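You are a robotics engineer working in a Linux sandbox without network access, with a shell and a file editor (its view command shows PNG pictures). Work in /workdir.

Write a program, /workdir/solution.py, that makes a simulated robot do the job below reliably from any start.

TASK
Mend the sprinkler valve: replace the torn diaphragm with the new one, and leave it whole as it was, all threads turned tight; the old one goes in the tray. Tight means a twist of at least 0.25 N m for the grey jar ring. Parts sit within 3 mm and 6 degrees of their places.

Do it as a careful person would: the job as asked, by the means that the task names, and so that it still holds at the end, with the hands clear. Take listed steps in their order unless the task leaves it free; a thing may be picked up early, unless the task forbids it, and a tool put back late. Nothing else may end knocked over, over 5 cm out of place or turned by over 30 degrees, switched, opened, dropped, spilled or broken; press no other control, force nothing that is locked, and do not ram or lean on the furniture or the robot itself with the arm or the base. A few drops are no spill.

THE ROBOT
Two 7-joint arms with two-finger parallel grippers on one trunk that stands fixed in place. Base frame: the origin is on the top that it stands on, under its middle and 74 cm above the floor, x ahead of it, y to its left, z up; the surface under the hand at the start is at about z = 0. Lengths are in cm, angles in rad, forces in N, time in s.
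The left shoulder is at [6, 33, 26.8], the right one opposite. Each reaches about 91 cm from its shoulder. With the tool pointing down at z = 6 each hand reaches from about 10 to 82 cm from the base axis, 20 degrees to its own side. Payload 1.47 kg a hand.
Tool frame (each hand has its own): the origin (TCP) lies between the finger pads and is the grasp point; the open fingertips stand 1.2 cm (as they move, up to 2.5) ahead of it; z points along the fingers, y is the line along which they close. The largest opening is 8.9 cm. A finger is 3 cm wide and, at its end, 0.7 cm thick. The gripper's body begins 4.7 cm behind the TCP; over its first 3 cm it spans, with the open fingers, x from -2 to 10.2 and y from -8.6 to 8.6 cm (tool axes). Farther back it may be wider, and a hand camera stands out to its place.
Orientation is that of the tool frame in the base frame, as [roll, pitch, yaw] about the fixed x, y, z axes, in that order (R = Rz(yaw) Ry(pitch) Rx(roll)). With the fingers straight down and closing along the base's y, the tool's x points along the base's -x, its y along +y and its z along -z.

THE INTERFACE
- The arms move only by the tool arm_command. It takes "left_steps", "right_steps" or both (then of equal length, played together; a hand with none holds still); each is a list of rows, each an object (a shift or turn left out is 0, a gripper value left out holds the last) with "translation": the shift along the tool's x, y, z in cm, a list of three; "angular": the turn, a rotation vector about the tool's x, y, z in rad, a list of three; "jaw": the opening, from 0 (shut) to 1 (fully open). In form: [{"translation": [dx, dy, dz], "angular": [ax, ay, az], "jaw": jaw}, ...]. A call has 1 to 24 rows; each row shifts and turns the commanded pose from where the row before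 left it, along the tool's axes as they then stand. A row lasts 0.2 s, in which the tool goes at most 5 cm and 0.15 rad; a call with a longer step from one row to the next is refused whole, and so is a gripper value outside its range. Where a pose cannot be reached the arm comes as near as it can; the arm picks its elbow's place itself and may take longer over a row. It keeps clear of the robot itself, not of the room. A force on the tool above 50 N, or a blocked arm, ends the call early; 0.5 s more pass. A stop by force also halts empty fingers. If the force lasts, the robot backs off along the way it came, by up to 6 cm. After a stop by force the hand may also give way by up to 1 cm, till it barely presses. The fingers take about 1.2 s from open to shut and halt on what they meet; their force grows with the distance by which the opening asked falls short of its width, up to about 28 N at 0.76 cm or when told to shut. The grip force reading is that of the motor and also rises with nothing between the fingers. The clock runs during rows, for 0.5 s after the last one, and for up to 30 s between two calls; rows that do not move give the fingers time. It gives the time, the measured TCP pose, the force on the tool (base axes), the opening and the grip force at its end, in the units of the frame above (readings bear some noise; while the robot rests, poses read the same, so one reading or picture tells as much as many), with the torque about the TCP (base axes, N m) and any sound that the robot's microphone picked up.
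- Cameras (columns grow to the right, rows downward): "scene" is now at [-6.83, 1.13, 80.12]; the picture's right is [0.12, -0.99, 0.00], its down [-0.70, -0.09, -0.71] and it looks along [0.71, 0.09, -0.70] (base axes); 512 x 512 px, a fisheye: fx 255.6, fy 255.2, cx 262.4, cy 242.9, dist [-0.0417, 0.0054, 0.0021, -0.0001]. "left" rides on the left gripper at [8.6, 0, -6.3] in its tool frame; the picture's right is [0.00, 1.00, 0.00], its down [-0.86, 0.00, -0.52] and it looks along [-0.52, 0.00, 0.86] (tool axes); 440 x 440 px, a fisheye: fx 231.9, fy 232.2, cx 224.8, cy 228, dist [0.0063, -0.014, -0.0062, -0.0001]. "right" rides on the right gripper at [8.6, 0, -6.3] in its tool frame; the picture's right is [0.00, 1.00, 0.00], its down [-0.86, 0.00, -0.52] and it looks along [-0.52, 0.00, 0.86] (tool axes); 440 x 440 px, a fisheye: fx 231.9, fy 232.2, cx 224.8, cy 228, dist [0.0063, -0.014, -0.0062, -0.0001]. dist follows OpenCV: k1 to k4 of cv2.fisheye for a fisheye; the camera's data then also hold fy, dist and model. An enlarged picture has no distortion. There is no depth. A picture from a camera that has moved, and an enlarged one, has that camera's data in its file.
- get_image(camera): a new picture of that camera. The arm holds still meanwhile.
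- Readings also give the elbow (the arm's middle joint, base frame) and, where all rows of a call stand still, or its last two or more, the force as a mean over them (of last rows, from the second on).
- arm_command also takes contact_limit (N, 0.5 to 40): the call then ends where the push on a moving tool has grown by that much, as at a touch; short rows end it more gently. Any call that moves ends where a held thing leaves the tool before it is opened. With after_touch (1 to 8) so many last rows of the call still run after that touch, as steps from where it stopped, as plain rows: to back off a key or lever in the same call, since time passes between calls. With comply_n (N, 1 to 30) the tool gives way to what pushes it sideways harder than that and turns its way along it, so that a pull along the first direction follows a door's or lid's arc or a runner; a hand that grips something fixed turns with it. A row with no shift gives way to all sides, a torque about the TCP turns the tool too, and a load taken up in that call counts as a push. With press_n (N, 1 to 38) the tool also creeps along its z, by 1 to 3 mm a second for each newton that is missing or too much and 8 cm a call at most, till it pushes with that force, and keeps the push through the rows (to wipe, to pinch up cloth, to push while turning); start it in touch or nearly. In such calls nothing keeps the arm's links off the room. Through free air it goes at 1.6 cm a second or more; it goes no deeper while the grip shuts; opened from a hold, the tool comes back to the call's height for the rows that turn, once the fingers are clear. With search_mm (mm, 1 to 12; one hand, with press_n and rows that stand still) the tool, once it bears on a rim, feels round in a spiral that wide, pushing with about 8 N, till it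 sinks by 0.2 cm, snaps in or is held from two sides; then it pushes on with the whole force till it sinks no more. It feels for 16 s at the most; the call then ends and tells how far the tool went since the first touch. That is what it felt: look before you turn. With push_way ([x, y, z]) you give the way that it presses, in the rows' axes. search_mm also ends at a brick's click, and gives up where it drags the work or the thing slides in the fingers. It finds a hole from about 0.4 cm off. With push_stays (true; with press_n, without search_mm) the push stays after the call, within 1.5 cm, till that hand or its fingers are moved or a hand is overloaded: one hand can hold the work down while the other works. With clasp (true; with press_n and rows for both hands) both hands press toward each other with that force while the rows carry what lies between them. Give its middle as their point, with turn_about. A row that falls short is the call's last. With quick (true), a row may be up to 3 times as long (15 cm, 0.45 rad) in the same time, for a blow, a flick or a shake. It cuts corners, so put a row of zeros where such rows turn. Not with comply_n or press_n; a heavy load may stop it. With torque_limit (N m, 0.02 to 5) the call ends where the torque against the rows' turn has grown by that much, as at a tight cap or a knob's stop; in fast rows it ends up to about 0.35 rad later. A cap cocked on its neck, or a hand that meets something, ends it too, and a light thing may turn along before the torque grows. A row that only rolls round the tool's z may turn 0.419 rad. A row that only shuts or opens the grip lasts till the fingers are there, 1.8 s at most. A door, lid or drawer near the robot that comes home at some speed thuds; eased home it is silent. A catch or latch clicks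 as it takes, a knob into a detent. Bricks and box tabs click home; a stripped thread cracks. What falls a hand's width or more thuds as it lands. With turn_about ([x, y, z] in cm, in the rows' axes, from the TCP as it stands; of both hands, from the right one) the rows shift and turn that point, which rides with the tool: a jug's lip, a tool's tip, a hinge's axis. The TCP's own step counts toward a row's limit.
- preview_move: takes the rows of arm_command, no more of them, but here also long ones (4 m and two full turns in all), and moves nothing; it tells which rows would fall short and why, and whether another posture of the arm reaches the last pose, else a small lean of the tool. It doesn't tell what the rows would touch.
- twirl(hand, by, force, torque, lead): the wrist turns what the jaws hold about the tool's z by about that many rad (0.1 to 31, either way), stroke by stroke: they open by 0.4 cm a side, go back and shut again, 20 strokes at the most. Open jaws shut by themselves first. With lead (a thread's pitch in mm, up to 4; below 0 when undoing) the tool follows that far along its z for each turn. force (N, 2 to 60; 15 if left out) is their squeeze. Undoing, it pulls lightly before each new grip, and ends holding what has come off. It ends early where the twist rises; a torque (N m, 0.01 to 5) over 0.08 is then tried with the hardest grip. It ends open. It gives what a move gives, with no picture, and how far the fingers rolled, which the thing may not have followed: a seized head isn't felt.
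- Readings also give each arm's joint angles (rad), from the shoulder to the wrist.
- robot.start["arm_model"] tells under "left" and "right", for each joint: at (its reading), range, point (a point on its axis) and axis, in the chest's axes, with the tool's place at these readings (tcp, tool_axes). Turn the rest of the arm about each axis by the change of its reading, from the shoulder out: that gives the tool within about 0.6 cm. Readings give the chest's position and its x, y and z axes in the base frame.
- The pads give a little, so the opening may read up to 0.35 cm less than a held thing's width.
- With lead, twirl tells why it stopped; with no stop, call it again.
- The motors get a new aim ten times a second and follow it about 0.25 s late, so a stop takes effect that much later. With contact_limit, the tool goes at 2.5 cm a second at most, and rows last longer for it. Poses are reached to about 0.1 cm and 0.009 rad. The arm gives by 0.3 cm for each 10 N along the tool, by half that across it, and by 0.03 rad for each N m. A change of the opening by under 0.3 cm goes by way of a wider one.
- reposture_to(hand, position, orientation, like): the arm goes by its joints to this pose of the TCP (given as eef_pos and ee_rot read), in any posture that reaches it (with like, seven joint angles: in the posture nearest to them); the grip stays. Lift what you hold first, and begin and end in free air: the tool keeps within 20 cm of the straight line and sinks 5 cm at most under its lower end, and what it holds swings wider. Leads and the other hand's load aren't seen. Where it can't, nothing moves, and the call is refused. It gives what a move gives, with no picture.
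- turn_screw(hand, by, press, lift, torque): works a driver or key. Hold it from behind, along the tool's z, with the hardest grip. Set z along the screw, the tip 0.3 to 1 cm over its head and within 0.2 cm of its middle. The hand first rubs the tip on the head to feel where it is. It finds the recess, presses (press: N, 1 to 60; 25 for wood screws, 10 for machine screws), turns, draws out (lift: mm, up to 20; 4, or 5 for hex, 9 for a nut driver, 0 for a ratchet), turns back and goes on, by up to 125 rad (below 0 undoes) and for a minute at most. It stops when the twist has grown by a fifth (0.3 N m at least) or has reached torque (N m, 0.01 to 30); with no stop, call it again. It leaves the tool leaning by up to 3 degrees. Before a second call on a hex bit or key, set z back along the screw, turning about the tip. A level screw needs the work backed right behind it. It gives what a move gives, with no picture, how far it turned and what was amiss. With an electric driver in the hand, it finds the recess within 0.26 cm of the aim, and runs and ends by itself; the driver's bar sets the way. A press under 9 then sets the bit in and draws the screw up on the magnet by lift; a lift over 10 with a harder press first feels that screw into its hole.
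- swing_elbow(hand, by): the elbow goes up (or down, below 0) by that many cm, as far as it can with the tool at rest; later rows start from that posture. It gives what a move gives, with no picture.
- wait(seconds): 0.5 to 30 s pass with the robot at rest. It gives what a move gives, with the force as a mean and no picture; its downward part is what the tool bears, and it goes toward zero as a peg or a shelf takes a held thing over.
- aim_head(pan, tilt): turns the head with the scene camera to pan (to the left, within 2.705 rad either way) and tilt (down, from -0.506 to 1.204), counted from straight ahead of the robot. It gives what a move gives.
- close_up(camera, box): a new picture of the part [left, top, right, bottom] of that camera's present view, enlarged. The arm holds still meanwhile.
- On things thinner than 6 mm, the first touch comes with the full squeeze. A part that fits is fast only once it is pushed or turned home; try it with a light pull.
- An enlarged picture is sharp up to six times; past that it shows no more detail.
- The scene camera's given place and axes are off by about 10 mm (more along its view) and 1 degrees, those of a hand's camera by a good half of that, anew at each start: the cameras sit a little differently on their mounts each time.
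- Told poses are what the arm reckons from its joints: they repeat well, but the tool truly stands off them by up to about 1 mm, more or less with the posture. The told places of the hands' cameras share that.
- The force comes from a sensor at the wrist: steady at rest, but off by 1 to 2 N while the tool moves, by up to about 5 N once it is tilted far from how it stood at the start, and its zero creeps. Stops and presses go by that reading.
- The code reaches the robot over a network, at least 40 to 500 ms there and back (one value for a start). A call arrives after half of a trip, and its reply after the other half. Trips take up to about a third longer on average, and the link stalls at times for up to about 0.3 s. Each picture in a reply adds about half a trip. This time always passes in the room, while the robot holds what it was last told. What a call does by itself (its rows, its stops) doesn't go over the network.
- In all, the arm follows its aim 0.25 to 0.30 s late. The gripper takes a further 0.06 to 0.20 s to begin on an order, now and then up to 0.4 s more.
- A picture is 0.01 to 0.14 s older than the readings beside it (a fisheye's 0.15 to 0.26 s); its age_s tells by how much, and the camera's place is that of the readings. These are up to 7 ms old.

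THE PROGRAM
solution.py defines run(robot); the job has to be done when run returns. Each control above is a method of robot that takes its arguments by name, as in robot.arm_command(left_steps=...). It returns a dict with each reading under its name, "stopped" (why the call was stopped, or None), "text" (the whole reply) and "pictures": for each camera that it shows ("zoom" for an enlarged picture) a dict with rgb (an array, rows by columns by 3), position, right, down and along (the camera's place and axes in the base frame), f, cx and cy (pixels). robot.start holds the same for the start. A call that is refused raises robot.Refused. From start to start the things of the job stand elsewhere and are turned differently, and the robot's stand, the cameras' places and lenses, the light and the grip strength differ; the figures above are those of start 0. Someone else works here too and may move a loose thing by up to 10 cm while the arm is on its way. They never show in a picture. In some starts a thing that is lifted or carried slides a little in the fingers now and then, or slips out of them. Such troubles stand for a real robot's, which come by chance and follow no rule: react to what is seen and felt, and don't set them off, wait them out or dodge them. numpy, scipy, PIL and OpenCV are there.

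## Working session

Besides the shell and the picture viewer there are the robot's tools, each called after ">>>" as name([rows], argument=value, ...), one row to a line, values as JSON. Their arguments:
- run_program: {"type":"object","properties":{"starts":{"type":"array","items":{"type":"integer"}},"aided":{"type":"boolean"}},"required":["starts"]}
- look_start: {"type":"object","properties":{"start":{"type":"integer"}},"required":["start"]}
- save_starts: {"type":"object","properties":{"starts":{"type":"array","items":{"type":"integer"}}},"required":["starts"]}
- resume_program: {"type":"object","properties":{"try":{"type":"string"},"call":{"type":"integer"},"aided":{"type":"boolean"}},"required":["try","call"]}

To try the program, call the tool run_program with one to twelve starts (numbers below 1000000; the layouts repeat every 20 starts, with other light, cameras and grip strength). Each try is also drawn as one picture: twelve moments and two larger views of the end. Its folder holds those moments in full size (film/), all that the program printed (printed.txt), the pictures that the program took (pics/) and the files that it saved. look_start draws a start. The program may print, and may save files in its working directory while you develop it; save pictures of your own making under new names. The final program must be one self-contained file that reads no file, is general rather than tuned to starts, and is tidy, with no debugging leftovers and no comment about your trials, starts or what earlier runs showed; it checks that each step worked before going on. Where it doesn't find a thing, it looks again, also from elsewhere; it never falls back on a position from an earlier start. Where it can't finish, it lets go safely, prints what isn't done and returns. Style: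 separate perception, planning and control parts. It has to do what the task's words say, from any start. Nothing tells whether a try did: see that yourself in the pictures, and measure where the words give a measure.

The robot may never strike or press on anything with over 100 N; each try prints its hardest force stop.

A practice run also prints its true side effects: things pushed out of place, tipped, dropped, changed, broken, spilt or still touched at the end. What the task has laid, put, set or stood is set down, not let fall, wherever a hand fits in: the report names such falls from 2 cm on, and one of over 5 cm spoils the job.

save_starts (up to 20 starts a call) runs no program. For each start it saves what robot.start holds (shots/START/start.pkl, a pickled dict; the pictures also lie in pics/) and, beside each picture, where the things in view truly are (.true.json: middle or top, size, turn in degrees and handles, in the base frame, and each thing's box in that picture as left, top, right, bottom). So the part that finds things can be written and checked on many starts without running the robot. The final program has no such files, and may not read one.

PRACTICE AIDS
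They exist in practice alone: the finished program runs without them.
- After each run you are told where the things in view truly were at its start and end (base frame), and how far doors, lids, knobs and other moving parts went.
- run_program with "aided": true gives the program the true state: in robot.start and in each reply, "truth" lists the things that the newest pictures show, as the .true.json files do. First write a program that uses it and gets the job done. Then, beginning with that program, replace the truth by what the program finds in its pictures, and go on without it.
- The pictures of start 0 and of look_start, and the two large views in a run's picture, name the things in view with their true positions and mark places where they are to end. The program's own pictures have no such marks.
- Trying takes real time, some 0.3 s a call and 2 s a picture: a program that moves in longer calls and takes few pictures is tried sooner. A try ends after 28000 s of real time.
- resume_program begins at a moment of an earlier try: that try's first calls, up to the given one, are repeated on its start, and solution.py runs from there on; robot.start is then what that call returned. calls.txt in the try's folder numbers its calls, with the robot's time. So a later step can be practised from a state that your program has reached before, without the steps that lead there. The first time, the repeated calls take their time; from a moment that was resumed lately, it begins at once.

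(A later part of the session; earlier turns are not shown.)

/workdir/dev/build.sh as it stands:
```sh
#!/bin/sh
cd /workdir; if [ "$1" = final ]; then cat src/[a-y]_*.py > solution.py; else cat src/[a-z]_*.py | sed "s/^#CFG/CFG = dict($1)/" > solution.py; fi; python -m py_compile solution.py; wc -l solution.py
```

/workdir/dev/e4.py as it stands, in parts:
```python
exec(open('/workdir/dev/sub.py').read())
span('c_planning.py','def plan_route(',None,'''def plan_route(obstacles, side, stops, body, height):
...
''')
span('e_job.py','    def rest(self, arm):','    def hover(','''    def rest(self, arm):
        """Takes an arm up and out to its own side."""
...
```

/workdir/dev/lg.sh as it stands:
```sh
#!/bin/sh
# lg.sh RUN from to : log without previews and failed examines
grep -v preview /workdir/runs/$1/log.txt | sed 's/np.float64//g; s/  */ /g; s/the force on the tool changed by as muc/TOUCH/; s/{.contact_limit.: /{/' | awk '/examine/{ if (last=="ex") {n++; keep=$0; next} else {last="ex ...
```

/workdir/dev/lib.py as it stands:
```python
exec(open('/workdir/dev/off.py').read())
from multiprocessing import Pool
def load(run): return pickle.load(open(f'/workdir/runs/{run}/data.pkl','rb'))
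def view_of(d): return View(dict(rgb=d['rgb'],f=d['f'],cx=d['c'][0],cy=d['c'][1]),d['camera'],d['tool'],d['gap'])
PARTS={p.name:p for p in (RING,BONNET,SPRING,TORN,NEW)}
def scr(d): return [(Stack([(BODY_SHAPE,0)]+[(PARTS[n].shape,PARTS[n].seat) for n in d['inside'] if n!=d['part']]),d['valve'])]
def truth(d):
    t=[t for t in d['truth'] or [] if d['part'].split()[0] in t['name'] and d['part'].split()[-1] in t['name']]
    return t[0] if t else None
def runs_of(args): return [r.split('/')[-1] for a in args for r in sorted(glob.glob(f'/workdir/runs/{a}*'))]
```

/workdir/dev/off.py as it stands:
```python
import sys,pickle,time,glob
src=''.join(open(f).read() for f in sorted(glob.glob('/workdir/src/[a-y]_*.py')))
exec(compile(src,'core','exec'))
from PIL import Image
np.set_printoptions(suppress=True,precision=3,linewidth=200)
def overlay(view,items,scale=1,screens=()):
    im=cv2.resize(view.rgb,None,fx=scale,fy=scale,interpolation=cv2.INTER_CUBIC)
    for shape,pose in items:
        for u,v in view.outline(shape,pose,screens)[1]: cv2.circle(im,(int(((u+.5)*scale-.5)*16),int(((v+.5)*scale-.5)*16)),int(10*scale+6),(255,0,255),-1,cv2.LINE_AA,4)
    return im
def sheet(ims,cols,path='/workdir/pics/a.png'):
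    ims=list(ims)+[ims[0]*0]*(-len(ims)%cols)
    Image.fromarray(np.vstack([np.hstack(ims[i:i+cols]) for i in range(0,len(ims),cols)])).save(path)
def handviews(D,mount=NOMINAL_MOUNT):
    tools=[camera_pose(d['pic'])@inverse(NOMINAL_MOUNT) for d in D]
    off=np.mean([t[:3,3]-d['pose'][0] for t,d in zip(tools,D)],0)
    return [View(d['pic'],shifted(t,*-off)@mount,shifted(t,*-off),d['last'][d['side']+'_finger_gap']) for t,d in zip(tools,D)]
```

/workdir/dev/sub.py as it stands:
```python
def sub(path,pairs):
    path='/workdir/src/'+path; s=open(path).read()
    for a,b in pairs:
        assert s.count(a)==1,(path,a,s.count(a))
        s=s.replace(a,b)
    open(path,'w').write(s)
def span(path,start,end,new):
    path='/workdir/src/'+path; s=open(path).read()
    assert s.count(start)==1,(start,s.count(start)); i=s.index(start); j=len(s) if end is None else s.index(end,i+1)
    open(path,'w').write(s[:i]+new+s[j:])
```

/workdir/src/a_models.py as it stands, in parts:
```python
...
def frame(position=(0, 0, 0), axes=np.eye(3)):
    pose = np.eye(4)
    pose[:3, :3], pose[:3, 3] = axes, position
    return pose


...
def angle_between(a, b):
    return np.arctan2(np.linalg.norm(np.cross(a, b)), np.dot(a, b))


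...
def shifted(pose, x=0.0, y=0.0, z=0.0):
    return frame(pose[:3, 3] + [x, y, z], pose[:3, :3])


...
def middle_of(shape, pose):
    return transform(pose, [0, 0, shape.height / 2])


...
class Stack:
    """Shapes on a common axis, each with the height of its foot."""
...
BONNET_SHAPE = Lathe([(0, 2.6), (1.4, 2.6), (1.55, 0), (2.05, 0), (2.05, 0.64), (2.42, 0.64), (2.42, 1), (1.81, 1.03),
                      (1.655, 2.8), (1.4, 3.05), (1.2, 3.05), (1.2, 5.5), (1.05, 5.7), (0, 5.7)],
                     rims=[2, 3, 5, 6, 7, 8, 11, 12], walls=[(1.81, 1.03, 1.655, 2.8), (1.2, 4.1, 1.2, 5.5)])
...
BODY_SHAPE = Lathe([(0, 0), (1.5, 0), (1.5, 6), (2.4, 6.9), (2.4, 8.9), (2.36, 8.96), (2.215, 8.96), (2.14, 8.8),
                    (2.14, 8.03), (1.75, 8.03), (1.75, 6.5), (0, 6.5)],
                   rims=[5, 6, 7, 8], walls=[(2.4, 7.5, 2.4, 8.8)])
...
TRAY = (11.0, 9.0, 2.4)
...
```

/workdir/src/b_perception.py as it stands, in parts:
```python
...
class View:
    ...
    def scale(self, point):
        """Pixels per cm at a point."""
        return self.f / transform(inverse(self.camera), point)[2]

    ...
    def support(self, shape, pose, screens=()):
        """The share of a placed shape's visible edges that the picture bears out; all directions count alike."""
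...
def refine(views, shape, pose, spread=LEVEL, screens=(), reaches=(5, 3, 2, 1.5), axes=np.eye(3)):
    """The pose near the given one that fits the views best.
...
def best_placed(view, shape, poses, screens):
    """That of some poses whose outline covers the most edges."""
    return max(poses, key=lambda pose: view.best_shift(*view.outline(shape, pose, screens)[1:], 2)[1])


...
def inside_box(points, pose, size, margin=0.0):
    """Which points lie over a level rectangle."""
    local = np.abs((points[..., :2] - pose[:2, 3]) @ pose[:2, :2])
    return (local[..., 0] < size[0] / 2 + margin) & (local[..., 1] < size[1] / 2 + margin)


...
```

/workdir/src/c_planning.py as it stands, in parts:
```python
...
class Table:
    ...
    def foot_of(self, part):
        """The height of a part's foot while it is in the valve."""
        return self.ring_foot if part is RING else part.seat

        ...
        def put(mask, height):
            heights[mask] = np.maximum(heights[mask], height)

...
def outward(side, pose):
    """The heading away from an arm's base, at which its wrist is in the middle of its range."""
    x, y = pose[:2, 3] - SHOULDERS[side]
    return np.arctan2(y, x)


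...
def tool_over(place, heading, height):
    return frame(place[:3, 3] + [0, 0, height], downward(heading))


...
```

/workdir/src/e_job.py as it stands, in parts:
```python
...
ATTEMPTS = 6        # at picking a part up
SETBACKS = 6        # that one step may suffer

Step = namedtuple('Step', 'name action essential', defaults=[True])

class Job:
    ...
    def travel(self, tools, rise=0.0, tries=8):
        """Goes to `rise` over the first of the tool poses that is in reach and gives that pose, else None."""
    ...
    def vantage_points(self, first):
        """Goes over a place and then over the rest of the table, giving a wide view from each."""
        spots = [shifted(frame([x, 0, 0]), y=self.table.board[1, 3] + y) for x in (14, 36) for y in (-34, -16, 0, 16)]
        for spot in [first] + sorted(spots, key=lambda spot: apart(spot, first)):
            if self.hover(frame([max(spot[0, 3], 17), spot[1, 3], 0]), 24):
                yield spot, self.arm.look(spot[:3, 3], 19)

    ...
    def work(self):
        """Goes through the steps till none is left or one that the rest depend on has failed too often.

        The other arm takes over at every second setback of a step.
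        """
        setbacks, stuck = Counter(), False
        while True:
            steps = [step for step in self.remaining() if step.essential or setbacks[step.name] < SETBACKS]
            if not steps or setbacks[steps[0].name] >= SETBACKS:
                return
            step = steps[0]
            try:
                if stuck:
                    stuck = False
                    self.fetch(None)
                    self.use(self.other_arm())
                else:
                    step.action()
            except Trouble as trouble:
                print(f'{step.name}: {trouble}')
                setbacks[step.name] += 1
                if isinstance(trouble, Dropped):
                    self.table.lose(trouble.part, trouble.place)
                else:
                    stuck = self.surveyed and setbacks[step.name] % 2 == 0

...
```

>>> run_program(starts=[5,17,2,16,15,3,10,12], aided=true)

```text
start 5: the program ran to its end; ended at 663 s after 455 calls; force stops 0; side effects: none; picture: runs/032_start5/film.png
truly, at the start (base frame, cm): new diaphragm middle [39.7, 10.6, 1.6], turned 137.0 degrees; green valve bonnet middle [32.5, 21.0, 11.1], turned -90.0 degrees; grey jar ring middle [32.5, 21.0, 8.7], turned -90.0 degrees; scrap tray top [19.6, -2.8, 0.4], turned 130.0 degrees; valve leaflet middle [55.8, 17.5, 13.3], turned -96.0 degrees; orange grommet middle [38.0, -15.0, 1.9], turned -90.0 degrees; saddle washer middle [32.5, -15.0, 1.7], turned -90.0 degrees; washer board middle [32.5, -15.0, 0.8], turned -90.0 degrees; saddle bolt middle [38.5, -22.5, 1.5], turned -90.0 degrees; saddle washer middle [27.0, -15.0, 1.7], turned -90.0 degrees; tray middle [19.6, -2.8, 1.2], turned 130.0 degrees
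truly, at the end (base frame, cm): new diaphragm middle [32.5, 21.0, 8.7], turned 174.0 degrees; green valve bonnet middle [32.5, 21.0, 11.1], turned -90.0 degrees; grey jar ring middle [32.5, 21.0, 8.7], turned 28.0 degrees; torn diaphragm middle [19.5, -2.6, 2.0], turned 168.0 degrees; scrap tray top [19.6, -2.8, 0.4], turned 130.0 degrees; drilled pipe middle [42.6, -44.0, 2.5], turned -90.0 degrees; saddle leaflet middle [60.9, -44.0, 13.3], turned -90.0 degrees; pipe rest middle [42.5, -44.0, 1.1], turned -90.0 degrees; saddle outlet middle [27.5, -63.0, 2.2], turned -90.0 degrees; saddle bolt middle [38.5, -28.0, 1.5], turned -90.0 degrees
put in the jar ring: the jar ring slipped out of the fingers
put in the jar ring: the jar ring slipped out of the fingers
The valve is mended and the torn diaphragm is in the tray.

start 17: the program ran to its end; ended at 1033 s after 777 calls; force stops 0; side effects: none; picture: runs/032_start17/film.png
truly, at the start (base frame, cm): new diaphragm middle [21.4, -8.7, 1.6], turned -7.0 degrees; green valve bonnet middle [32.5, 6.0, 11.1], turned -90.0 degrees; grey jar ring middle [32.5, 6.0, 8.7], turned -90.0 degrees; scrap tray top [38.0, -17.5, 0.4], turned -90.0 degrees; valve leaflet middle [52.3, 11.6, 13.3], turned -90.0 degrees; tray middle [38.0, -17.5, 1.2], turned -90.0 degrees; orange grommet middle [38.0, -30.0, 1.9], turned -90.0 degrees; saddle washer middle [32.5, -30.0, 1.7], turned -90.0 degrees; saddle washer middle [27.0, -30.0, 1.7], turned -90.0 degrees; washer board middle [32.5, -30.0, 0.8], turned -90.0 degrees; saddle bolt middle [38.5, -37.5, 1.5], turned -90.0 degrees; lower saddle half middle [27.5, -39.5, 1.0], turned -90.0 degrees; saddle bolt middle [38.5, -43.0, 1.5], turned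 -90.0 degrees
truly, at the end (base frame, cm): new diaphragm middle [32.5, 6.0, 8.7], turned 17.0 degrees; green valve bonnet middle [32.5, 6.0, 11.1], turned -15.0 degrees; grey jar ring middle [32.5, 6.0, 8.7], turned -154.0 degrees; torn diaphragm middle [38.0, -17.8, 2.0], turned -45.0 degrees; scrap tray top [38.0, -17.5, 0.4], turned -90.0 degrees; drilled pipe middle [42.6, -59.0, 2.5], turned -90.0 degrees; saddle leaflet middle [60.9, -59.0, 13.3], turned -90.0 degrees; pipe rest middle [42.5, -59.0, 1.1], turned -90.0 degrees; saddle bolt middle [38.5, -43.0, 1.5], turned -90.0 degrees; saddle bolt middle [38.5, -37.5, 1.5], turned -90.0 degrees; lower saddle half middle [27.5, -39.5, 1.0], turned -90.0 degrees; orange grommet middle [38.0, -30.0, 1.9], turned -90.0 degrees; saddle washer middle [32.5, -30.0, 1.7], turned -90.0 degrees; washer board middle [32.5, -30.0, 0.8], turned -90.0 degrees; saddle washer middle [27.0, -30.0, 1.7], turned -90.0 degrees; saddle outlet middle [27.5, -78.0, 2.2], turned -90.0 degrees
take out the spring: the bonnet slipped out of the fingers
take out the torn diaphragm: the spring slipped out of the fingers
put in the bonnet: the bonnet could not be picked up
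put in the bonnet: the bonnet could not be stood up
The valve is mended and the torn diaphragm is in the tray.

start 2: the program ran to its end; ended at 2407 s after 1474 calls; force stops 0; side effects: zv worn was dropped, not set down; picture: runs/032_start2/film.png
truly, at the start (base frame, cm): new diaphragm middle [8.5, 6.4, 1.6], turned 159.0 degrees; green valve bonnet middle [27.5, 16.0, 11.1], turned -90.0 degrees; grey jar ring middle [27.5, 16.0, 8.7], turned -90.0 degrees; scrap tray top [17.5, -6.9, 0.4], turned 148.0 degrees; valve leaflet middle [46.4, 21.7, 13.3], turned -80.0 degrees; orange grommet middle [33.0, -20.0, 1.9], turned -90.0 degrees; saddle washer middle [27.5, -20.0, 1.7], turned -90.0 degrees; washer board middle [27.5, -20.0, 0.8], turned -90.0 degrees; tray middle [17.5, -6.9, 1.2], turned 148.0 degrees; saddle bolt middle [33.5, -27.5, 1.5], turned -90.0 degrees; saddle washer middle [22.0, -20.0, 1.7], turned -90.0 degrees
truly, at the end (base frame, cm): new diaphragm middle [27.5, 16.0, 8.7], turned -140.0 degrees; green valve bonnet middle [27.5, 15.9, 11.1], turned -94.0 degrees; grey jar ring middle [27.5, 16.0, 8.7], turned -96.0 degrees; torn diaphragm middle [17.9, 29.6, 1.4], turned -67.0 degrees; scrap tray top [17.5, -6.9, 0.4], turned 148.0 degrees; saddle leaflet middle [55.9, -49.0, 13.3], turned -90.0 degrees; drilled pipe middle [37.6, -49.0, 2.5], turned -90.0 degrees; pipe rest middle [37.5, -49.0, 1.1], turned -90.0 degrees; saddle bolt middle [33.5, -33.0, 1.5], turned -90.0 degrees; saddle outlet middle [22.5, -68.0, 2.2], turned -90.0 degrees; valve leaflet middle [46.4, 21.7, 13.3], turned -80.0 degrees; saddle bolt middle [33.5, -27.5, 1.5], turned -90.0 degrees
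put the torn diaphragm in the tray: the torn diaphragm slipped out of the fingers
find the torn diaphragm: the torn diaphragm was not found
find the torn diaphragm: the torn diaphragm was not found
find the torn diaphragm: the torn diaphragm was not found
find the torn diaphragm: the torn diaphragm was not found
find the torn diaphragm: the torn diaphragm was not found
find the torn diaphragm: the torn diaphragm was not found
put the torn diaphragm in the tray: the torn diaphragm is not at hand
put the torn diaphragm in the tray: the torn diaphragm is not at hand
put the torn diaphragm in the tray: the torn diaphragm is not at hand
put the torn diaphragm in the tray: the torn diaphragm is not at hand
put the torn diaphragm in the tray: the torn diaphragm is not at hand
put in the new diaphragm: the new diaphragm slipped out of the fingers
Not done: find the torn diaphragm; put the torn diaphragm in the tray

start 16: the program ran to its end; ended at 767 s after 529 calls; force stops 0; side effects: zv worn was dropped, not set down; picture: runs/032_start16/film.png
truly, at the start (base frame, cm): new diaphragm middle [6.9, -12.4, 1.6], turned 36.0 degrees; green valve bonnet middle [22.5, 6.0, 11.1], turned -90.0 degrees; grey jar ring middle [22.5, 6.0, 8.7], turned -90.0 degrees; scrap tray top [27.5, -15.4, 0.4], turned -117.0 degrees; tray middle [27.5, -15.4, 1.2], turned -117.0 degrees; orange grommet middle [28.0, -30.0, 1.9], turned -90.0 degrees; valve leaflet middle [50.3, 0.2, 13.3], turned -95.0 degrees; saddle washer middle [22.5, -30.0, 1.7], turned -90.0 degrees; washer board middle [22.5, -30.0, 0.8], turned -90.0 degrees; saddle bolt middle [28.5, -37.5, 1.5], turned -90.0 degrees; saddle washer middle [17.0, -30.0, 1.7], turned -90.0 degrees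; saddle bolt middle [28.5, -43.0, 1.5], turned -90.0 degrees; lower saddle half middle [17.5, -39.5, 1.0], turned -90.0 degrees
truly, at the end (base frame, cm): new diaphragm middle [22.5, 6.0, 8.7], turned 38.0 degrees; green valve bonnet middle [22.5, 6.0, 11.1], turned -90.0 degrees; grey jar ring middle [22.5, 6.0, 8.7], turned -16.0 degrees; torn diaphragm middle [27.8, -15.2, 2.0], turned -105.0 degrees; scrap tray top [27.5, -15.4, 0.4], turned -117.0 degrees; saddle leaflet middle [50.9, -59.0, 13.3], turned -90.0 degrees; drilled pipe middle [32.6, -59.0, 2.5], turned -90.0 degrees; pipe rest middle [32.5, -59.0, 1.1], turned -90.0 degrees; saddle bolt middle [28.5, -43.0, 1.5], turned -90.0 degrees; saddle bolt middle [28.5, -37.5, 1.5], turned -90.0 degrees; orange grommet middle [28.0, -30.0, 1.9], turned -90.0 degrees; lower saddle half middle [17.5, -39.5, 1.0], turned -90.0 degrees
put the torn diaphragm in the tray: the torn diaphragm slipped out of the fingers
put the torn diaphragm in the tray: the torn diaphragm slipped out of the fingers
put the torn diaphragm in the tray: the torn diaphragm slipped out of the fingers
put in the jar ring: the jar ring slipped out of the fingers
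The valve is mended and the torn diaphragm is in the tray.

start 15: the program ran to its end; ended at 785 s after 443 calls; force stops 0; side effects: none; picture: runs/032_start15/film.png
truly, at the start (base frame, cm): new diaphragm middle [12.7, -0.7, 1.6], turned 118.0 degrees; green valve bonnet middle [27.5, 11.0, 11.1], turned -90.0 degrees; grey jar ring middle [27.5, 11.0, 8.7], turned -90.0 degrees; scrap tray top [27.3, -7.6, 0.4], turned -164.0 degrees; valve leaflet middle [46.4, 17.6, 13.3], turned -87.0 degrees; tray middle [27.3, -7.6, 1.2], turned -164.0 degrees; orange grommet middle [33.0, -25.0, 1.9], turned -90.0 degrees
truly, at the end (base frame, cm): new diaphragm middle [27.5, 11.0, 8.7], turned 36.0 degrees; green valve bonnet middle [27.5, 11.0, 11.1], turned -90.0 degrees; grey jar ring middle [27.5, 11.0, 8.7], turned 95.0 degrees; torn diaphragm middle [27.5, -7.6, 2.0], turned -121.0 degrees; scrap tray top [27.3, -7.6, 0.4], turned -164.0 degrees; saddle leaflet middle [55.9, -54.0, 13.3], turned -90.0 degrees; drilled pipe middle [37.6, -54.0, 2.5], turned -90.0 degrees; pipe rest middle [37.5, -54.0, 1.1], turned -90.0 degrees; saddle bolt middle [33.5, -38.0, 1.5], turned -90.0 degrees
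take out the bonnet: the jar ring slipped out of the fingers
The valve is mended and the torn diaphragm is in the tray.

start 3: the program ran to its end; ended at 758 s after 475 calls; force stops 0; side effects: none; picture: runs/032_start3/film.png
truly, at the start (base frame, cm): new diaphragm middle [18.6, 4.8, 1.6], turned 42.0 degrees; green valve bonnet middle [27.5, 16.0, 11.1], turned -90.0 degrees; grey jar ring middle [27.5, 16.0, 8.7], turned -90.0 degrees; scrap tray top [33.0, -7.5, 0.4], turned -90.0 degrees; tray middle [33.0, -7.5, 1.2], turned -90.0 degrees; orange grommet middle [33.0, -20.0, 1.9], turned -90.0 degrees; saddle washer middle [27.5, -20.0, 1.7], turned -90.0 degrees; saddle washer middle [22.0, -20.0, 1.7], turned -90.0 degrees; washer board middle [27.5, -20.0, 0.8], turned -90.0 degrees; valve leaflet middle [54.7, 20.3, 13.3], turned -85.0 degrees; saddle bolt middle [33.5, -27.5, 1.5], turned -90.0 degrees
truly, at the end (base frame, cm): new diaphragm middle [27.5, 16.0, 8.7], turned 49.0 degrees; green valve bonnet middle [27.5, 16.0, 11.1], turned -91.0 degrees; grey jar ring middle [27.5, 16.0, 8.7], turned -76.0 degrees; torn diaphragm middle [33.5, -7.5, 2.0], turned -65.0 degrees; scrap tray top [33.0, -7.5, 0.4], turned -90.0 degrees; saddle leaflet middle [55.9, -49.0, 13.3], turned -90.0 degrees; drilled pipe middle [37.6, -49.0, 2.5], turned -90.0 degrees; pipe rest middle [37.5, -49.0, 1.1], turned -90.0 degrees; saddle bolt middle [33.5, -33.0, 1.5], turned -90.0 degrees; saddle outlet middle [22.5, -68.0, 2.2], turned -90.0 degrees
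take out the bonnet: the jar ring slipped out of the fingers
put in the new diaphragm: the new diaphragm slipped out of the fingers
put in the spring: the spring slipped out of the fingers
The valve is mended and the torn diaphragm is in the tray.

start 10: the program ran to its end; ended at 699 s after 442 calls; force stops 0; side effects: none; picture: runs/032_start10/film.png
truly, at the start (base frame, cm): new diaphragm middle [9.2, -12.5, 1.6], turned 19.0 degrees; green valve bonnet middle [27.5, 11.0, 11.1], turned -90.0 degrees; grey jar ring middle [27.5, 11.0, 8.7], turned -90.0 degrees; scrap tray top [33.0, -12.5, 0.4], turned -90.0 degrees; valve leaflet middle [48.6, 17.5, 13.3], turned -80.0 degrees; tray middle [33.0, -12.5, 1.2], turned -90.0 degrees; orange grommet middle [33.0, -25.0, 1.9], turned -90.0 degrees; saddle washer middle [27.5, -25.0, 1.7], turned -90.0 degrees; washer board middle [27.5, -25.0, 0.8], turned -90.0 degrees; saddle washer middle [22.0, -25.0, 1.7], turned -90.0 degrees; saddle bolt middle [33.5, -32.5, 1.5], turned -90.0 degrees
truly, at the end (base frame, cm): new diaphragm middle [27.6, 11.0, 8.7], turned 31.0 degrees; green valve bonnet middle [27.6, 11.0, 11.1], turned -90.0 degrees; grey jar ring middle [27.5, 11.0, 8.7], turned -86.0 degrees; torn diaphragm middle [33.0, -12.4, 2.0], turned -46.0 degrees; scrap tray top [33.0, -12.5, 0.4], turned -90.0 degrees; saddle leaflet middle [55.9, -54.0, 13.3], turned -90.0 degrees; drilled pipe middle [37.6, -54.0, 2.5], turned -90.0 degrees; pipe rest middle [37.5, -54.0, 1.1], turned -90.0 degrees; saddle bolt middle [33.5, -38.0, 1.5], turned -90.0 degrees; saddle bolt middle [33.5, -32.5, 1.5], turned -90.0 degrees; saddle outlet middle [22.5, -73.0, 2.2],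 turned -90.0 degrees; lower saddle half middle [22.5, -34.5, 1.0], turned -90.0 degrees
take out the bonnet: the jar ring slipped out of the fingers
take out the torn diaphragm: the spring slipped out of the fingers
The valve is mended and the torn diaphragm is in the tray.

start 12: the program ran to its end; ended at 637 s after 416 calls; force stops 0; side effects: none; picture: runs/032_start12/film.png
truly, at the start (base frame, cm): new diaphragm middle [23.7, -4.3, 1.6], turned -105.0 degrees; green valve bonnet middle [32.5, 16.0, 11.1], turned -90.0 degrees; grey jar ring middle [32.5, 16.0, 8.7], turned -90.0 degrees; scrap tray top [36.7, -4.0, 0.4], turned -144.0 degrees; tray middle [36.7, -4.0, 1.2], turned -144.0 degrees; valve leaflet middle [58.7, 2.1, 13.3], turned -91.0 degrees; saddle washer middle [32.5, -20.0, 1.7], turned -90.0 degrees; orange grommet middle [38.0, -20.0, 1.9], turned -90.0 degrees; saddle washer middle [27.0, -20.0, 1.7], turned -90.0 degrees; washer board middle [32.5, -20.0, 0.8], turned -90.0 degrees
truly, at the end (base frame, cm): new diaphragm middle [32.5, 16.0, 8.7], turned -69.0 degrees; green valve bonnet middle [32.6, 16.0, 11.1], turned -134.0 degrees; grey jar ring middle [32.5, 16.0, 8.7], turned 0.0 degrees; torn diaphragm middle [36.9, -4.1, 2.0], turned -107.0 degrees; scrap tray top [36.7, -4.0, 0.4], turned -144.0 degrees; saddle leaflet middle [60.9, -49.0, 13.3], turned -90.0 degrees; drilled pipe middle [42.6, -49.0, 2.5], turned -90.0 degrees; pipe rest middle [42.5, -49.0, 1.1], turned -90.0 degrees; saddle outlet middle [27.5, -68.0, 2.2], turned -90.0 degrees
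take out the bonnet: the jar ring slipped out of the fingers
put in the new diaphragm: the new diaphragm slipped out of the fingers
The valve is mended and the torn diaphragm is in the tray.
```

```bash
cd /workdir && sh dev/lg.sh 032_start2 1 4000 165 | awk '/inject drop of torn/{f=1} f' | head -24; grep examine runs/032_start2/log.txt | grep "\[ *1[6-9]\.[0-9]* *\(2[89]\|3[01]\)" | head -5 | cut -c1-170; echo; sh dev/lg.sh 032_start17 1 4000 150 | awk '/pick_up bonnet/{f=1} f' | grep -v "fused\|more\|wide\|examine\|search\|belief" | head -70
```

```text
NOTE inject drop of torn diaphragm at [26.52 13.76 23.94] tilt 0
 #155 t271.5 left {} [26.54, 13.77, 23.96] F [-0.6, 0.2, 0.2] gap 0.0 injected
 !! find_tray Dropped the torn diaphragm slipped out of the fingers
 !! discard Dropped the torn diaphragm slipped out of the fingers
#155 t271.5 search torn diaphragm
 #161 sight torn diaphragm NO 0.39 [27.85 15.41 7.05] d [ 0.21 -0.55 -0.05] lean 1 
 #166 wide [26.69 13.76] 9
 #167 examine [32.29 22.76 0. ] [0.35 0.38 0.37 0.41 0.37 0.41 0.45 0.35] [27.27 22.6 1.83] lean 115 yaw 85 
   ... 14 more
 #206 examine [27.36 14.67 7.1 ] [0.43 0.61 0.64 0.47 0.42 0.53 0.62 0.6 ] [27.69 15.88 8.45] lean 138 yaw 154 TRUE [17.9, 29.6, 1.4] foot -1.5 tilt 128
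 fused 0.53 [27.47 16.22 7.92] lean 136 yaw 147
 fused 0.52 [27.52 16.24 7.62] lean 129 yaw 123
 #211 wide [36. 15.96] 6
 #212 examine [32.22 22.14 0. ] [0.31 0.29 0.35 0.26 0.27 0.28 0.4 0.35] [32.69 25.48 2.13] lean 107 yaw 33 
   ... 9 more
 #238 examine [27.25 14.93 7.1 ] [0.44 0.58 0.57 0.46 0.45 0.52 0.53 0.62] [28.13 15.37 8.84] lean 144 yaw 137 TRUE [17.9, 29.6, 1.4] foot -1.5 tilt 128
 fused 0.51 [27.42 15.72 7.5 ] lean 43 yaw -87
 fused 0.67 [27.41 16.59 6.48] lean 147 yaw 113
 fused 0.57 [27.48 16.26 7.7 ] lean 128 yaw 124
 #241 NOTE low elbow [-14.69, 44.39, 44.89] [16.84, 15.93, 23.95] [-3.136, 0.002, -0.996]
 #244 wide [14. 15.96] 7
 #245 examine [17.85 30.27 0. ] [0.32 0.35 0.58 0.31 0.33 0.35 0.56 0.56] [18.17 29.66 1.28] lean 128 yaw -47 TRUE [17.9, 29.6, 1.4] foot -1.5 tilt 128
   ... 10 more
 #272 examine [27.65 15.96 7.1 ] [0.39 0.49 0.57 0.44 0.45 0.45 0.52 0.63] [28.33 15.57 8.89] lean 145 yaw 116 TRUE [17.9, 29.6, 1.4] foot -1.5 tilt 128
  #169 examine [18.48 29.01  0.  ] [0.36 0.4  0.43 0.34 0.39 0.37 0.35 0.39] [18.   29.81  1.13] lean 129 yaw -46 TRUE [17.9, 29.6, 1.4] foot -1.5 tilt 128
  #245 examine [17.85 30.27  0.  ] [0.32 0.35 0.58 0.31 0.33 0.35 0.56 0.56] [18.17 29.66  1.28] lean 128 yaw -47 TRUE [17.9, 29.6, 1.4] foot -1.5 tilt 128
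  #377 examine [18.47 29.03  0.  ] [0.38 0.4  0.44 0.37 0.41 0.34 0.39 0.43] [18.58 29.17  1.6 ] lean 127 yaw -59 TRUE [17.9, 29.6, 1.4] foot -1.5 tilt 128
  #432 examine [17.84 30.28  0.  ] [0.28 0.35 0.58 0.29 0.31 0.41 0.52 0.57] [18.15 29.65  1.29] lean 128 yaw -47 TRUE [17.9, 29.6, 1.4] foot -1.5 tilt 128
  #600 examine [17.48 29.1   0.  ] [0.36 0.5  0.73 0.41 0.4  0.47 0.53 0.53] [17.88 29.73  1.08] lean 130 yaw -47 TRUE [17.9, 29.6, 1.4] foot -1.5 tilt 128

#306 t415.6 pick_up bonnet
#309 t421.6 calibrate
 right [32.54 6.08 -0. ] [-0.15 0.08 -0.07] offset [ 0.04 0.08 -0.09]
 !! pick_up Trouble the bonnet could not be picked up
 #342 sight bonnet NO 0.4 [32.48 6.03 8.28] d [-0.07 -0.06 -0.07] lean 0 TRUE [40.0, 11.4, 1.9] foot -1.9 tilt 105
#353 t470.7 pick_up bonnet
 #359 sight bonnet OK 0.69 [39.07 8.9 2.63] d [-0. -0.01 0.04] lean 104 yaw 70 TRUE [40.0, 11.4, 1.9] foot -1.9 tilt 105
 #363 sight bonnet OK 0.62 [39.02 8.9 2.68] d [-0.07 -0.01 0.09] lean 105 yaw 70 TRUE [40.0, 11.4, 1.9] foot -1.9 tilt 105
#363 t485.4 take bonnet [39.09 8.92 2.59] width 4.10 kind 2
 #366 sight bonnet NO 0.36 [40.03 8.46 2.6 ] d [ 0.95 -0.45 0.01] lean 103 yaw 74 TRUE [40.6, 11.2, 1.9] foot -1.8 tilt 105
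 kind 2 gap 2.89 tilt 12.0 twist 2.23 elbow [26.08, -22.91, 46.3]
#367 t489.9 set_down [33.5 27. 0. ]
 #373 held bonnet askew 0.75 [31.2 28.59 9.08] d [-0.88 -0.44 -0.27] lean 104 yaw -47 TRUE [33.1, 26.5, 8.3] foot 4.6 tilt 105
 #375 NOTE low elbow [18.71, -12.01, 43.6] [33.61, 29.27, 5.17] [-3.135, -0.209, 1.145]
 #376 t504.7 right {2.5} [33.64, 29.34, 4.21] F [-0.1, -1.7, 0.8] gap 2.89 TOUCH
#376 t504.7 release
 tilt 12.0 twist -0.14 elbow [18.8, -11.71, 43.22]
 #380 sight bonnet NO 0.32 [31.52 29.3 -0. ] d [-0.09 0.2 -0. ] lean 0 TRUE [33.6, 27.1, 1.8] foot -1.6 tilt 105
#399 t528.4 pick_up bonnet
 #405 NOTE low elbow [19.69, -10.89, 41.22] [33.47, 29.54, 15.83] [3.142, 0.0, 2.311]
 #410 sight bonnet OK 0.65 [31.85 29.2 2.57] d [-1.26 -0.89 -0.02] lean 104 yaw -48 TRUE [33.6, 27.1, 1.8] foot -1.6 tilt 105
 #422 sight bonnet OK 0.67 [31.89 29.15 2.53] d [ 0.04 -0.05 -0.05] lean 104 yaw -48 TRUE [33.6, 27.1, 1.8] foot -1.6 tilt 105
 #426 sight bonnet OK 0.59 [31.87 29.17 2.58] d [-0. 0.01 -0. ] lean 104 yaw -48 TRUE [33.6, 27.1, 1.8] foot -1.6 tilt 105
#426 t561.6 take bonnet [31.87 29.17 2.59] width 4.84 kind 1
 #429 sight bonnet OK 0.57 [31.81 29.07 2.56] d [-0.06 -0.1 -0.02] lean 104 yaw -47 TRUE [33.6, 27.1, 1.8] foot -1.6 tilt 105
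 kind 1 gap 4.71 tilt 34.0 twist 1.74 elbow [21.9, -13.5, 42.7]
#430 t566.7 set_down [33.5 27. 0. ]
#431 t566.7 set_down [22.5 -2.5 0. ]
 #441 held bonnet slid 0.56 [21.62 -0.86 7.76] d [-0. 0.02 0.03] lean 40 yaw -61 TRUE [22.5, -2.6, 9.9] foot 5.9 tilt 40
 #444 t587.7 right {2.5} [21.17, -0.18, 2.82] F [-0.5, -1.9, 1.3] gap 4.71 TOUCH
#444 t587.7 release
 tilt -30.0 twist 0.41 elbow [10.0, -19.59, 53.1]
 #448 sight bonnet NO 0.29 [22.32 -1.84 -0. ] d [ 0.7 -0.96 -0. ] lean 0 TRUE [23.9, -5.3, 1.9] foot -1.6 tilt 105
#461 t606.1 pick_up bonnet
 #467 sight bonnet OK 0.73 [22.67 -2.78 2.63] d [ 0.01 -0.01 0.03] lean 105 yaw -61 TRUE [23.9, -5.3, 1.9] foot -1.6 tilt 105
 #471 sight bonnet OK 0.8 [22.67 -2.79 2.66] d [ 0.01 -0.01 0.04] lean 105 yaw -61 TRUE [23.9, -5.3, 1.9] foot -1.6 tilt 105
#471 t620.5 take bonnet [22.63 -2.73 2.6 ] width 4.84 kind 1
 #474 sight bonnet OK 0.75 [22.75 -2.75 2.62] d [ 0.12 -0.02 0.01] lean 105 yaw -62 TRUE [24.0, -5.2, 1.8] foot -1.6 tilt 105
 kind 1 gap 4.71 tilt -9.0 twist -1.67 elbow [7.88, -29.3, 56.29]
#475 t624.8 set_down [33.5 27. 0. ]
#478 t624.8 set_down [22.5 -2.5 0. ]
 #485 held bonnet askew 0.81 [21. -1.32 7.88] d [-0.04 -0.01 -0.05] lean 43 yaw -38 TRUE [22.6, -2.7, 10.0] foot 6.0 tilt 43
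 #488 t639.5 right {2.5} [21.06, -1.31, 3.41] F [-0.9, -3.4, 2.6] gap 4.71 TOUCH
#488 t639.5 release
 tilt 55.0 twist -2.92 elbow [14.81, -15.6, 49.31]
 #492 sight bonnet NO 0.21 [22.42 -1.48 -0. ] d [ 1.34 -0.23 -0. ] lean 0 TRUE [25.1, -4.1, 1.9] foot -1.6 tilt 105
#505 t659.4 pick_up bonnet
 #512 sight bonnet NO 0.12 [17.89 -8.84 2.52] d [-3.15 0.48 -0.07] lean 103 yaw -55 TRUE [25.1, -4.1, 1.9] foot -1.6 tilt 105
 #540 sight bonnet OK 0.75 [23.61 -1.76 2.65] d [ 0.01 -0.04 0.05] lean 106 yaw -55 TRUE [25.1, -4.1, 1.9] foot -1.6 tilt 105
 #544 sight bonnet OK 0.7 [23.59 -1.71 2.68] d [-0.02 0.04 0.06] lean 105 yaw -55 TRUE [25.1, -4.1, 1.9] foot -1.6 tilt 105
#544 t711.1 take bonnet [23.55 -1.66 2.61] width 4.84 kind 1
 #547 sight bonnet OK 0.73 [23.61 -1.74 2.64] d [ 0.06 -0.08 0.04] lean 105 yaw -55 TRUE [25.2, -4.1, 1.8] foot -1.7 tilt 105
 kind 1 gap 4.71 tilt 2.0 twist -2.05 elbow [9.1, -28.2, 56.0]
#548 t715.4 set_down [33.5 27. 0. ]
#551 t715.4 set_down [22.5 -2.5 0. ]
 #558 held bonnet askew 0.78 [20.79 -1.17 8.11] d [ 0.03 0.02 -0.06] lean 52 yaw -39 TRUE [22.6, -2.7, 9.9] foot 5.8 tilt 52
 #561 t729.8 right {2.5} [20.74, -1.13, 3.59] F [-1.0, -3.3, 3.1] gap 4.71 TOUCH
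#561 t729.8 release
 tilt 55.0 twist -2.9 elbow [12.68, -15.39, 49.89]
 #565 sight bonnet NO 0.27 [22.19 -1.17 0. ] d [ 1.34 -0.05 0. ] lean 0 TRUE [24.2, -3.9, 1.9] foot -1.7 tilt 105
#578 t750.1 pick_up bonnet
 #584 sight bonnet OK 0.76 [22.15 -2.09 2.62] d [ 0.02 -0.01 0.03] lean 105 yaw -40 TRUE [24.2, -3.9, 1.9] foot -1.7 tilt 105
 #588 sight bonnet OK 0.84 [22.12 -2.09 2.68] d [-0.02 -0.01 0.09] lean 105 yaw -40 TRUE [24.2, -3.9, 1.9] foot -1.7 tilt 105
#588 t764.4 take bonnet [22.04 -2.03 2.6 ] width 4.84 kind 1
 #591 sight bonnet OK 0.8 [22.2 -2.07 2.64] d [ 0.16 -0.05 0.03] lean 105 yaw -40 TRUE [24.2, -3.9, 1.8] foot -1.6 tilt 105
 kind 1 gap 4.71 tilt -9.0 twist -1.34 elbow [8.9, -28.6, 56.1]
#592 t768.7 set_down [33.5 27. 0. ]
#595 t768.7 set_down [22.5 -2.5 0. ]
 #602 held bonnet slid 0.8 [21.06 -1.31 7.84] d [ 0. 0. -0.] lean 41 yaw -39 TRUE [22.6, -2.6, 10.0] foot 6.0 tilt 41
 #605 t782.8 right {2.5} [21.01, -1.35, 3.33] F [-0.8, -2.8, 2.6] gap 4.71 TOUCH
```

```bash
cd /workdir && python - <<'E'
import json,glob
f=sorted(glob.glob('shots/0/pics/*scene*.true.json')+glob.glob('shots/0/*scene*.true.json'))[0]
d=json.load(open(f)); d=d if isinstance(d,list) else d.get('things',d)
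for t in d:
    if any(k in str(t.get('name')) for k in ('bonnet','ring','diaph')): print(t)
E
cat > dev/t22.py <<'E'
exec(open('/workdir/dev/lib.py').read())
ims=[]
for name in ('bonnet','new diaphragm','torn diaphragm'):
    k=0
    for run in ['032_start3','032_start10','032_start12']:
        for d in load(run):
            t=d['part']==name and truth(d)
            if t and not d['held'] and not d.get('examined') and d['gap']>2.6 and k<6:
                v=view_of(d); sh=PARTS[name].shape
                if v.scale(d['pose'][:3,3])<55 or v.support(sh,d['pose'],scr(d))<0.6: continue
                ims.append(cv2.resize(v.rgb,(220,220),interpolation=cv2.INTER_AREA)); k+=1
    ims+= [np.zeros((220,220,3),np.uint8)]*(6-k)
sheet(ims,6)
E
python dev/t22.py
```

```text
{'name': 'new diaphragm', 'centre': [17.5, 2.5, 1.6], 'size': [4.1, 4.1, 3.2], 'yaw': 87.0, 'tilt': 0, 'foot_top_z': [0.0, 3.2], 'box': [259, 362, 271, 374]}
{'name': 'green valve bonnet', 'centre': [27.5, 11.0, 11.1], 'size': [4.8, 4.8, 5.7], 'yaw': -90.0, 'tilt': 0, 'foot_top_z': [8.3, 14.0], 'box': [235, 318, 247, 332]}
{'name': 'grey jar ring', 'centre': [27.5, 11.0, 8.7], 'size': [5.9, 5.9, 2.0], 'yaw': -90.0, 'tilt': 0, 'foot_top_z': [7.7, 9.7], 'box': [231, 320, 251, 338]}
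```

View /workdir/pics/a.png

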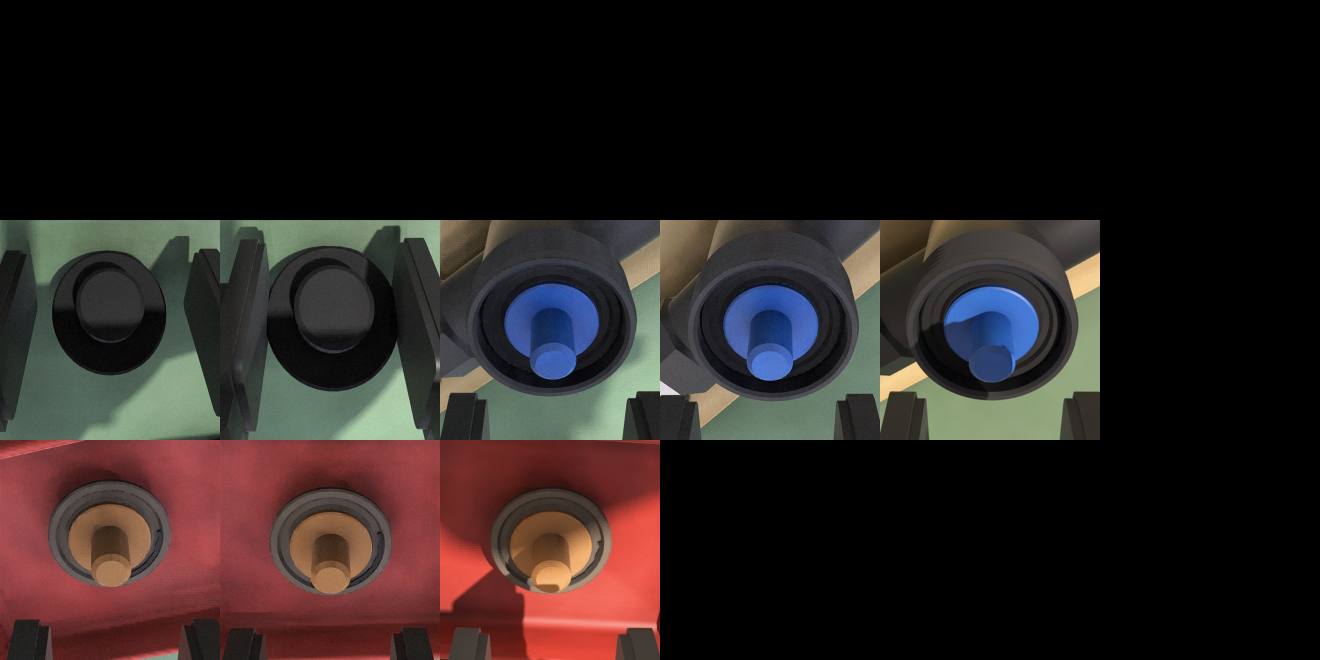

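```bash
cd /workdir && cat > dev/t22.py <<'E'
exec(open('/workdir/dev/lib.py').read())
ims=[]
for run in ['032_start3','032_start12','032_start17']:
    c=[d for d in load(run) if d['part']=='bonnet' and not d['held'] and not d.get('examined') and view_of(d).support(BONNET_SHAPE,d['pose'],scr(d))>0.6]
    for d in (c[1:5] if run!='032_start17' else c[3::4][:4]): ims.append(cv2.resize(d['rgb'],(300,300),interpolation=cv2.INTER_AREA))
sheet(ims,4)
E
python dev/t22.py
```

```text
(no output)
```

View /workdir/pics/a.png

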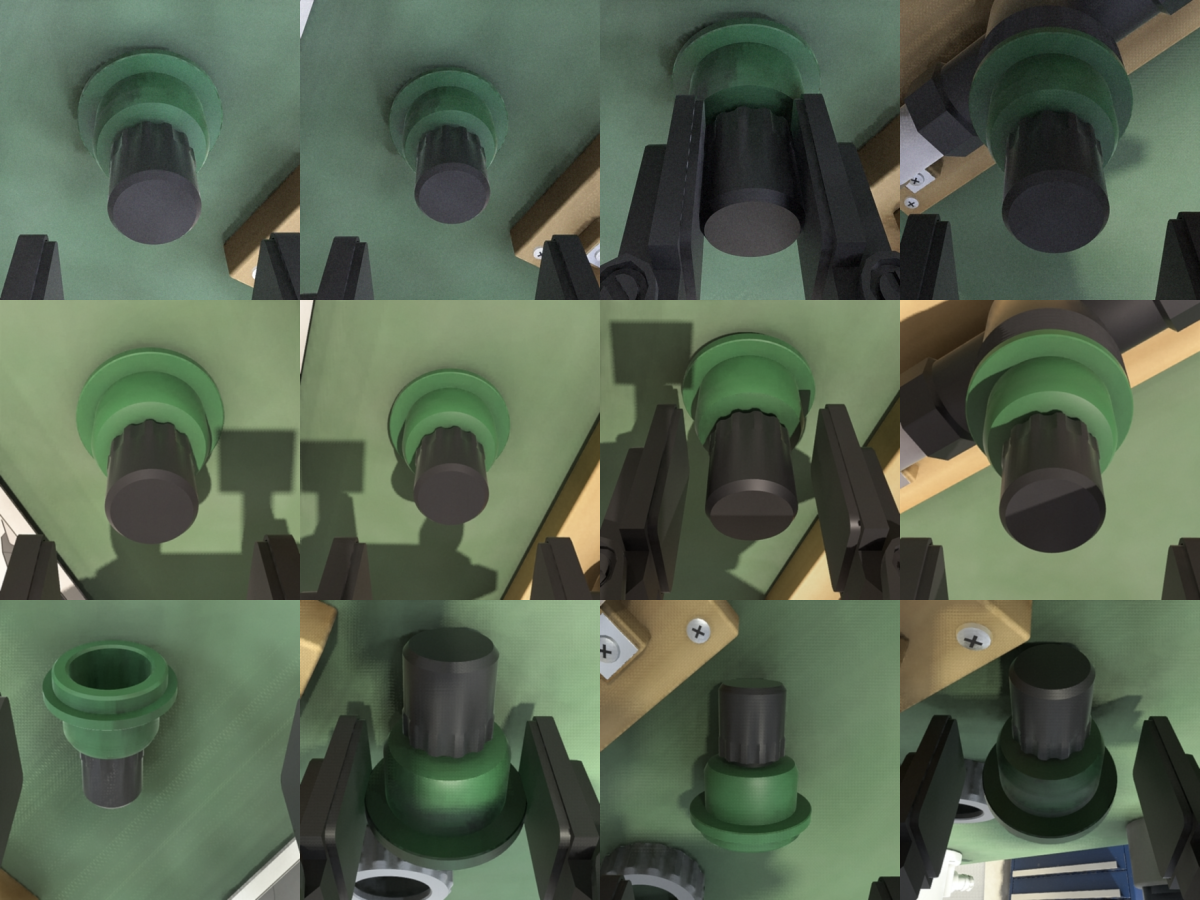

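```bash
cd /workdir && cat > /tmp/p5.py <<'E'
exec(open('/workdir/dev/sub.py').read())
sub('e_job.py',[
('''            except Trouble as trouble:
                print(f'{step.name}: {trouble}')
''','''            except (Trouble, *BROKEN_FIT) as trouble:
                print(f'{step.name}: {trouble}')
'''),
('''            except Trouble as trouble:
                print(trouble)
''','''            except (Trouble, *BROKEN_FIT) as trouble:
                print(trouble)
'''),
('''SETBACKS = 6        # that one step may suffer
''','''SETBACKS = 6        # that one step may suffer
BROKEN_FIT = (ValueError, cv2.error)    # what a fit raises on a picture that gives it nothing to go by
'''),
])
E
python /tmp/p5.py; sh dev/build.sh final; awk 'length>120 {print FILENAME": "FNR": "length}' src/[a-y]_*.py; python -m pyflakes solution.py 2>&1 | head; python - <<'E'
import ast,re
s=open('/workdir/solution.py').read(); t=ast.parse(s)
names=[n.name for n in ast.walk(t) if isinstance(n,(ast.FunctionDef,ast.ClassDef))]+[x.id for n in t.body if isinstance(n,ast.Assign) for x in ast.walk(n.targets[0]) if isinstance(x,ast.Name)]
print([n for n in set(names) if len(re.findall(r'\b'+n+r'\b',s))<2])
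for f in ast.walk(t):
    if isinstance(f,ast.FunctionDef):
        used={n.id for n in ast.walk(f) if isinstance(n,ast.Name) and isinstance(n.ctx,ast.Load)}
        st={n.id for n in ast.walk(f) if isinstance(n,ast.Name) and isinstance(n.ctx,ast.Store)}|{a.arg for a in f.args.args}
        u=st-used-{'self','_'}
        if u: print(f.name,u)
E
for f in src/[a-y]_*.py; do awk 'length>120' $f; done
```

```text
1813 solution.py
src/a_models.py: 99: 124
src/b_perception.py: 252: 128
src/c_planning.py: 65: 123
src/c_planning.py: 124: 121
src/d_control.py: 122: 121
src/e_job.py: 265: 121
python3.13: No module named pyflakes
['run']
edges {'eye'}
    return np.linalg.norm(middle_of(shape, a) - middle_of(shape, b)) < distance and angle_between(a[:3, 2], b[:3, 2]) < 0.25
    slid = refine([view], shape, best_placed(view, shape, slides, screens), [1e-4, 0.1, 0.5, 1e-5, 1e-5, 1], screens, axes=axes)
        return Stack([(BODY_SHAPE, 0)] + [(part.shape, self.foot_of(part)) for part in self.inside if part is not without])
            put(inside_box(self.POINTS, self.tray, TRAY, 0.4) & ~inside_box(self.POINTS, self.tray, TRAY, -0.7), TRAY[2])
        return [{'translation': step[:3, 3].tolist(), 'angular': Rotation.from_matrix(step[:3, :3]).as_rotvec().tolist()}
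        tool = self.travel([tool_over(seat, outward(arm.side, seat) + twist, part.grip) for twist in (0, 1, -1)], rise=4)
```

```bash
cd /workdir && cat > /tmp/p6.py <<'E'
exec(open('/workdir/dev/sub.py').read())
sub('a_models.py',[
("""    return np.linalg.norm(middle_of(shape, a) - middle_of(shape, b)) < distance and angle_between(a[:3, 2], b[:3, 2]) < 0.25
""","""    near = np.linalg.norm(middle_of(shape, a) - middle_of(shape, b)) < distance
    return near and angle_between(a[:3, 2], b[:3, 2]) < 0.25
""")])
sub('b_perception.py',[
("""    slid = refine([view], shape, best_placed(view, shape, slides, screens), [1e-4, 0.1, 0.5, 1e-5, 1e-5, 1], screens, axes=axes)
""","""    likeliest = best_placed(view, shape, slides, screens)
    slid = refine([view], shape, likeliest, [1e-4, 0.1, 0.5, 1e-5, 1e-5, 1], screens, axes=axes)
""")])
sub('c_planning.py',[
("""        return Stack([(BODY_SHAPE, 0)] + [(part.shape, self.foot_of(part)) for part in self.inside if part is not without])
""","""        layers = [(part.shape, self.foot_of(part)) for part in self.inside if part is not without]
        return Stack([(BODY_SHAPE, 0), *layers])
"""),
("""            put(inside_box(self.POINTS, self.tray, TRAY, 0.4) & ~inside_box(self.POINTS, self.tray, TRAY, -0.7), TRAY[2])
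""","""            outer, inner = (inside_box(self.POINTS, self.tray, TRAY, margin) for margin in (0.4, -0.7))
            put(outer & ~inner, TRAY[2])
""")])
sub('d_control.py',[
("""        return [{'translation': step[:3, 3].tolist(), 'angular': Rotation.from_matrix(step[:3, :3]).as_rotvec().tolist()}
                for step in steps]
""","""        return [{'translation': step[:3, 3].tolist(),
                 'angular': Rotation.from_matrix(step[:3, :3]).as_rotvec().tolist()} for step in steps]
""")])
sub('e_job.py',[
("""        tool = self.travel([tool_over(seat, outward(arm.side, seat) + twist, part.grip) for twist in (0, 1, -1)], rise=4)
""","""        tools = [tool_over(seat, outward(arm.side, seat) + twist, part.grip) for twist in (0, 1, -1)]
        tool = self.travel(tools, rise=4)
"""),
("spots = [shifted(frame([x, 0, 0]), y=self.table.board[1, 3] + y) for","spots = [frame([x, self.table.board[1, 3] + y, 0]) for"),
])
E
python /tmp/p6.py; awk 'length>120 {print FILENAME": "FNR": "length}' src/[a-y]_*.py; sh dev/build.sh ""; cp -r src dev/src_v5; cat dev/odd.py
```

```text
1949 solution.py
import sys,re,glob
for f in sorted(glob.glob(f'/workdir/runs/{sys.argv[1]}*/log.txt')):
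    print('==',f.split('/')[-2]); prev=''; hist=[]
    for l in open(f):
        m=re.search(r' d \[([^\]]*)\]',l); big=m and max(abs(float(x)) for x in m.group(1).split())>(0.25 if 'held' in l else 1.5)
        sup=re.search(r'held .* (askew|slid) (\S+)',l); tilt=re.match(r' +(gap \S+ )?tilt (\S+)',l)
        if (big or (sup and float(sup.group(2))<0.55) or (tilt and abs(float(tilt.group(2)))>5) or any(k in l for k in (' NO ','!!','press_n','left the tool','examine','short','calibrate right','Traceback','Error','NOTE'))) and 'preview' not in l and 'Dropped' not in l:
            print(re.sub(' +',' ',l.rstrip())[:int(sys.argv[2]) if len(sys.argv)>2 else 190])
```

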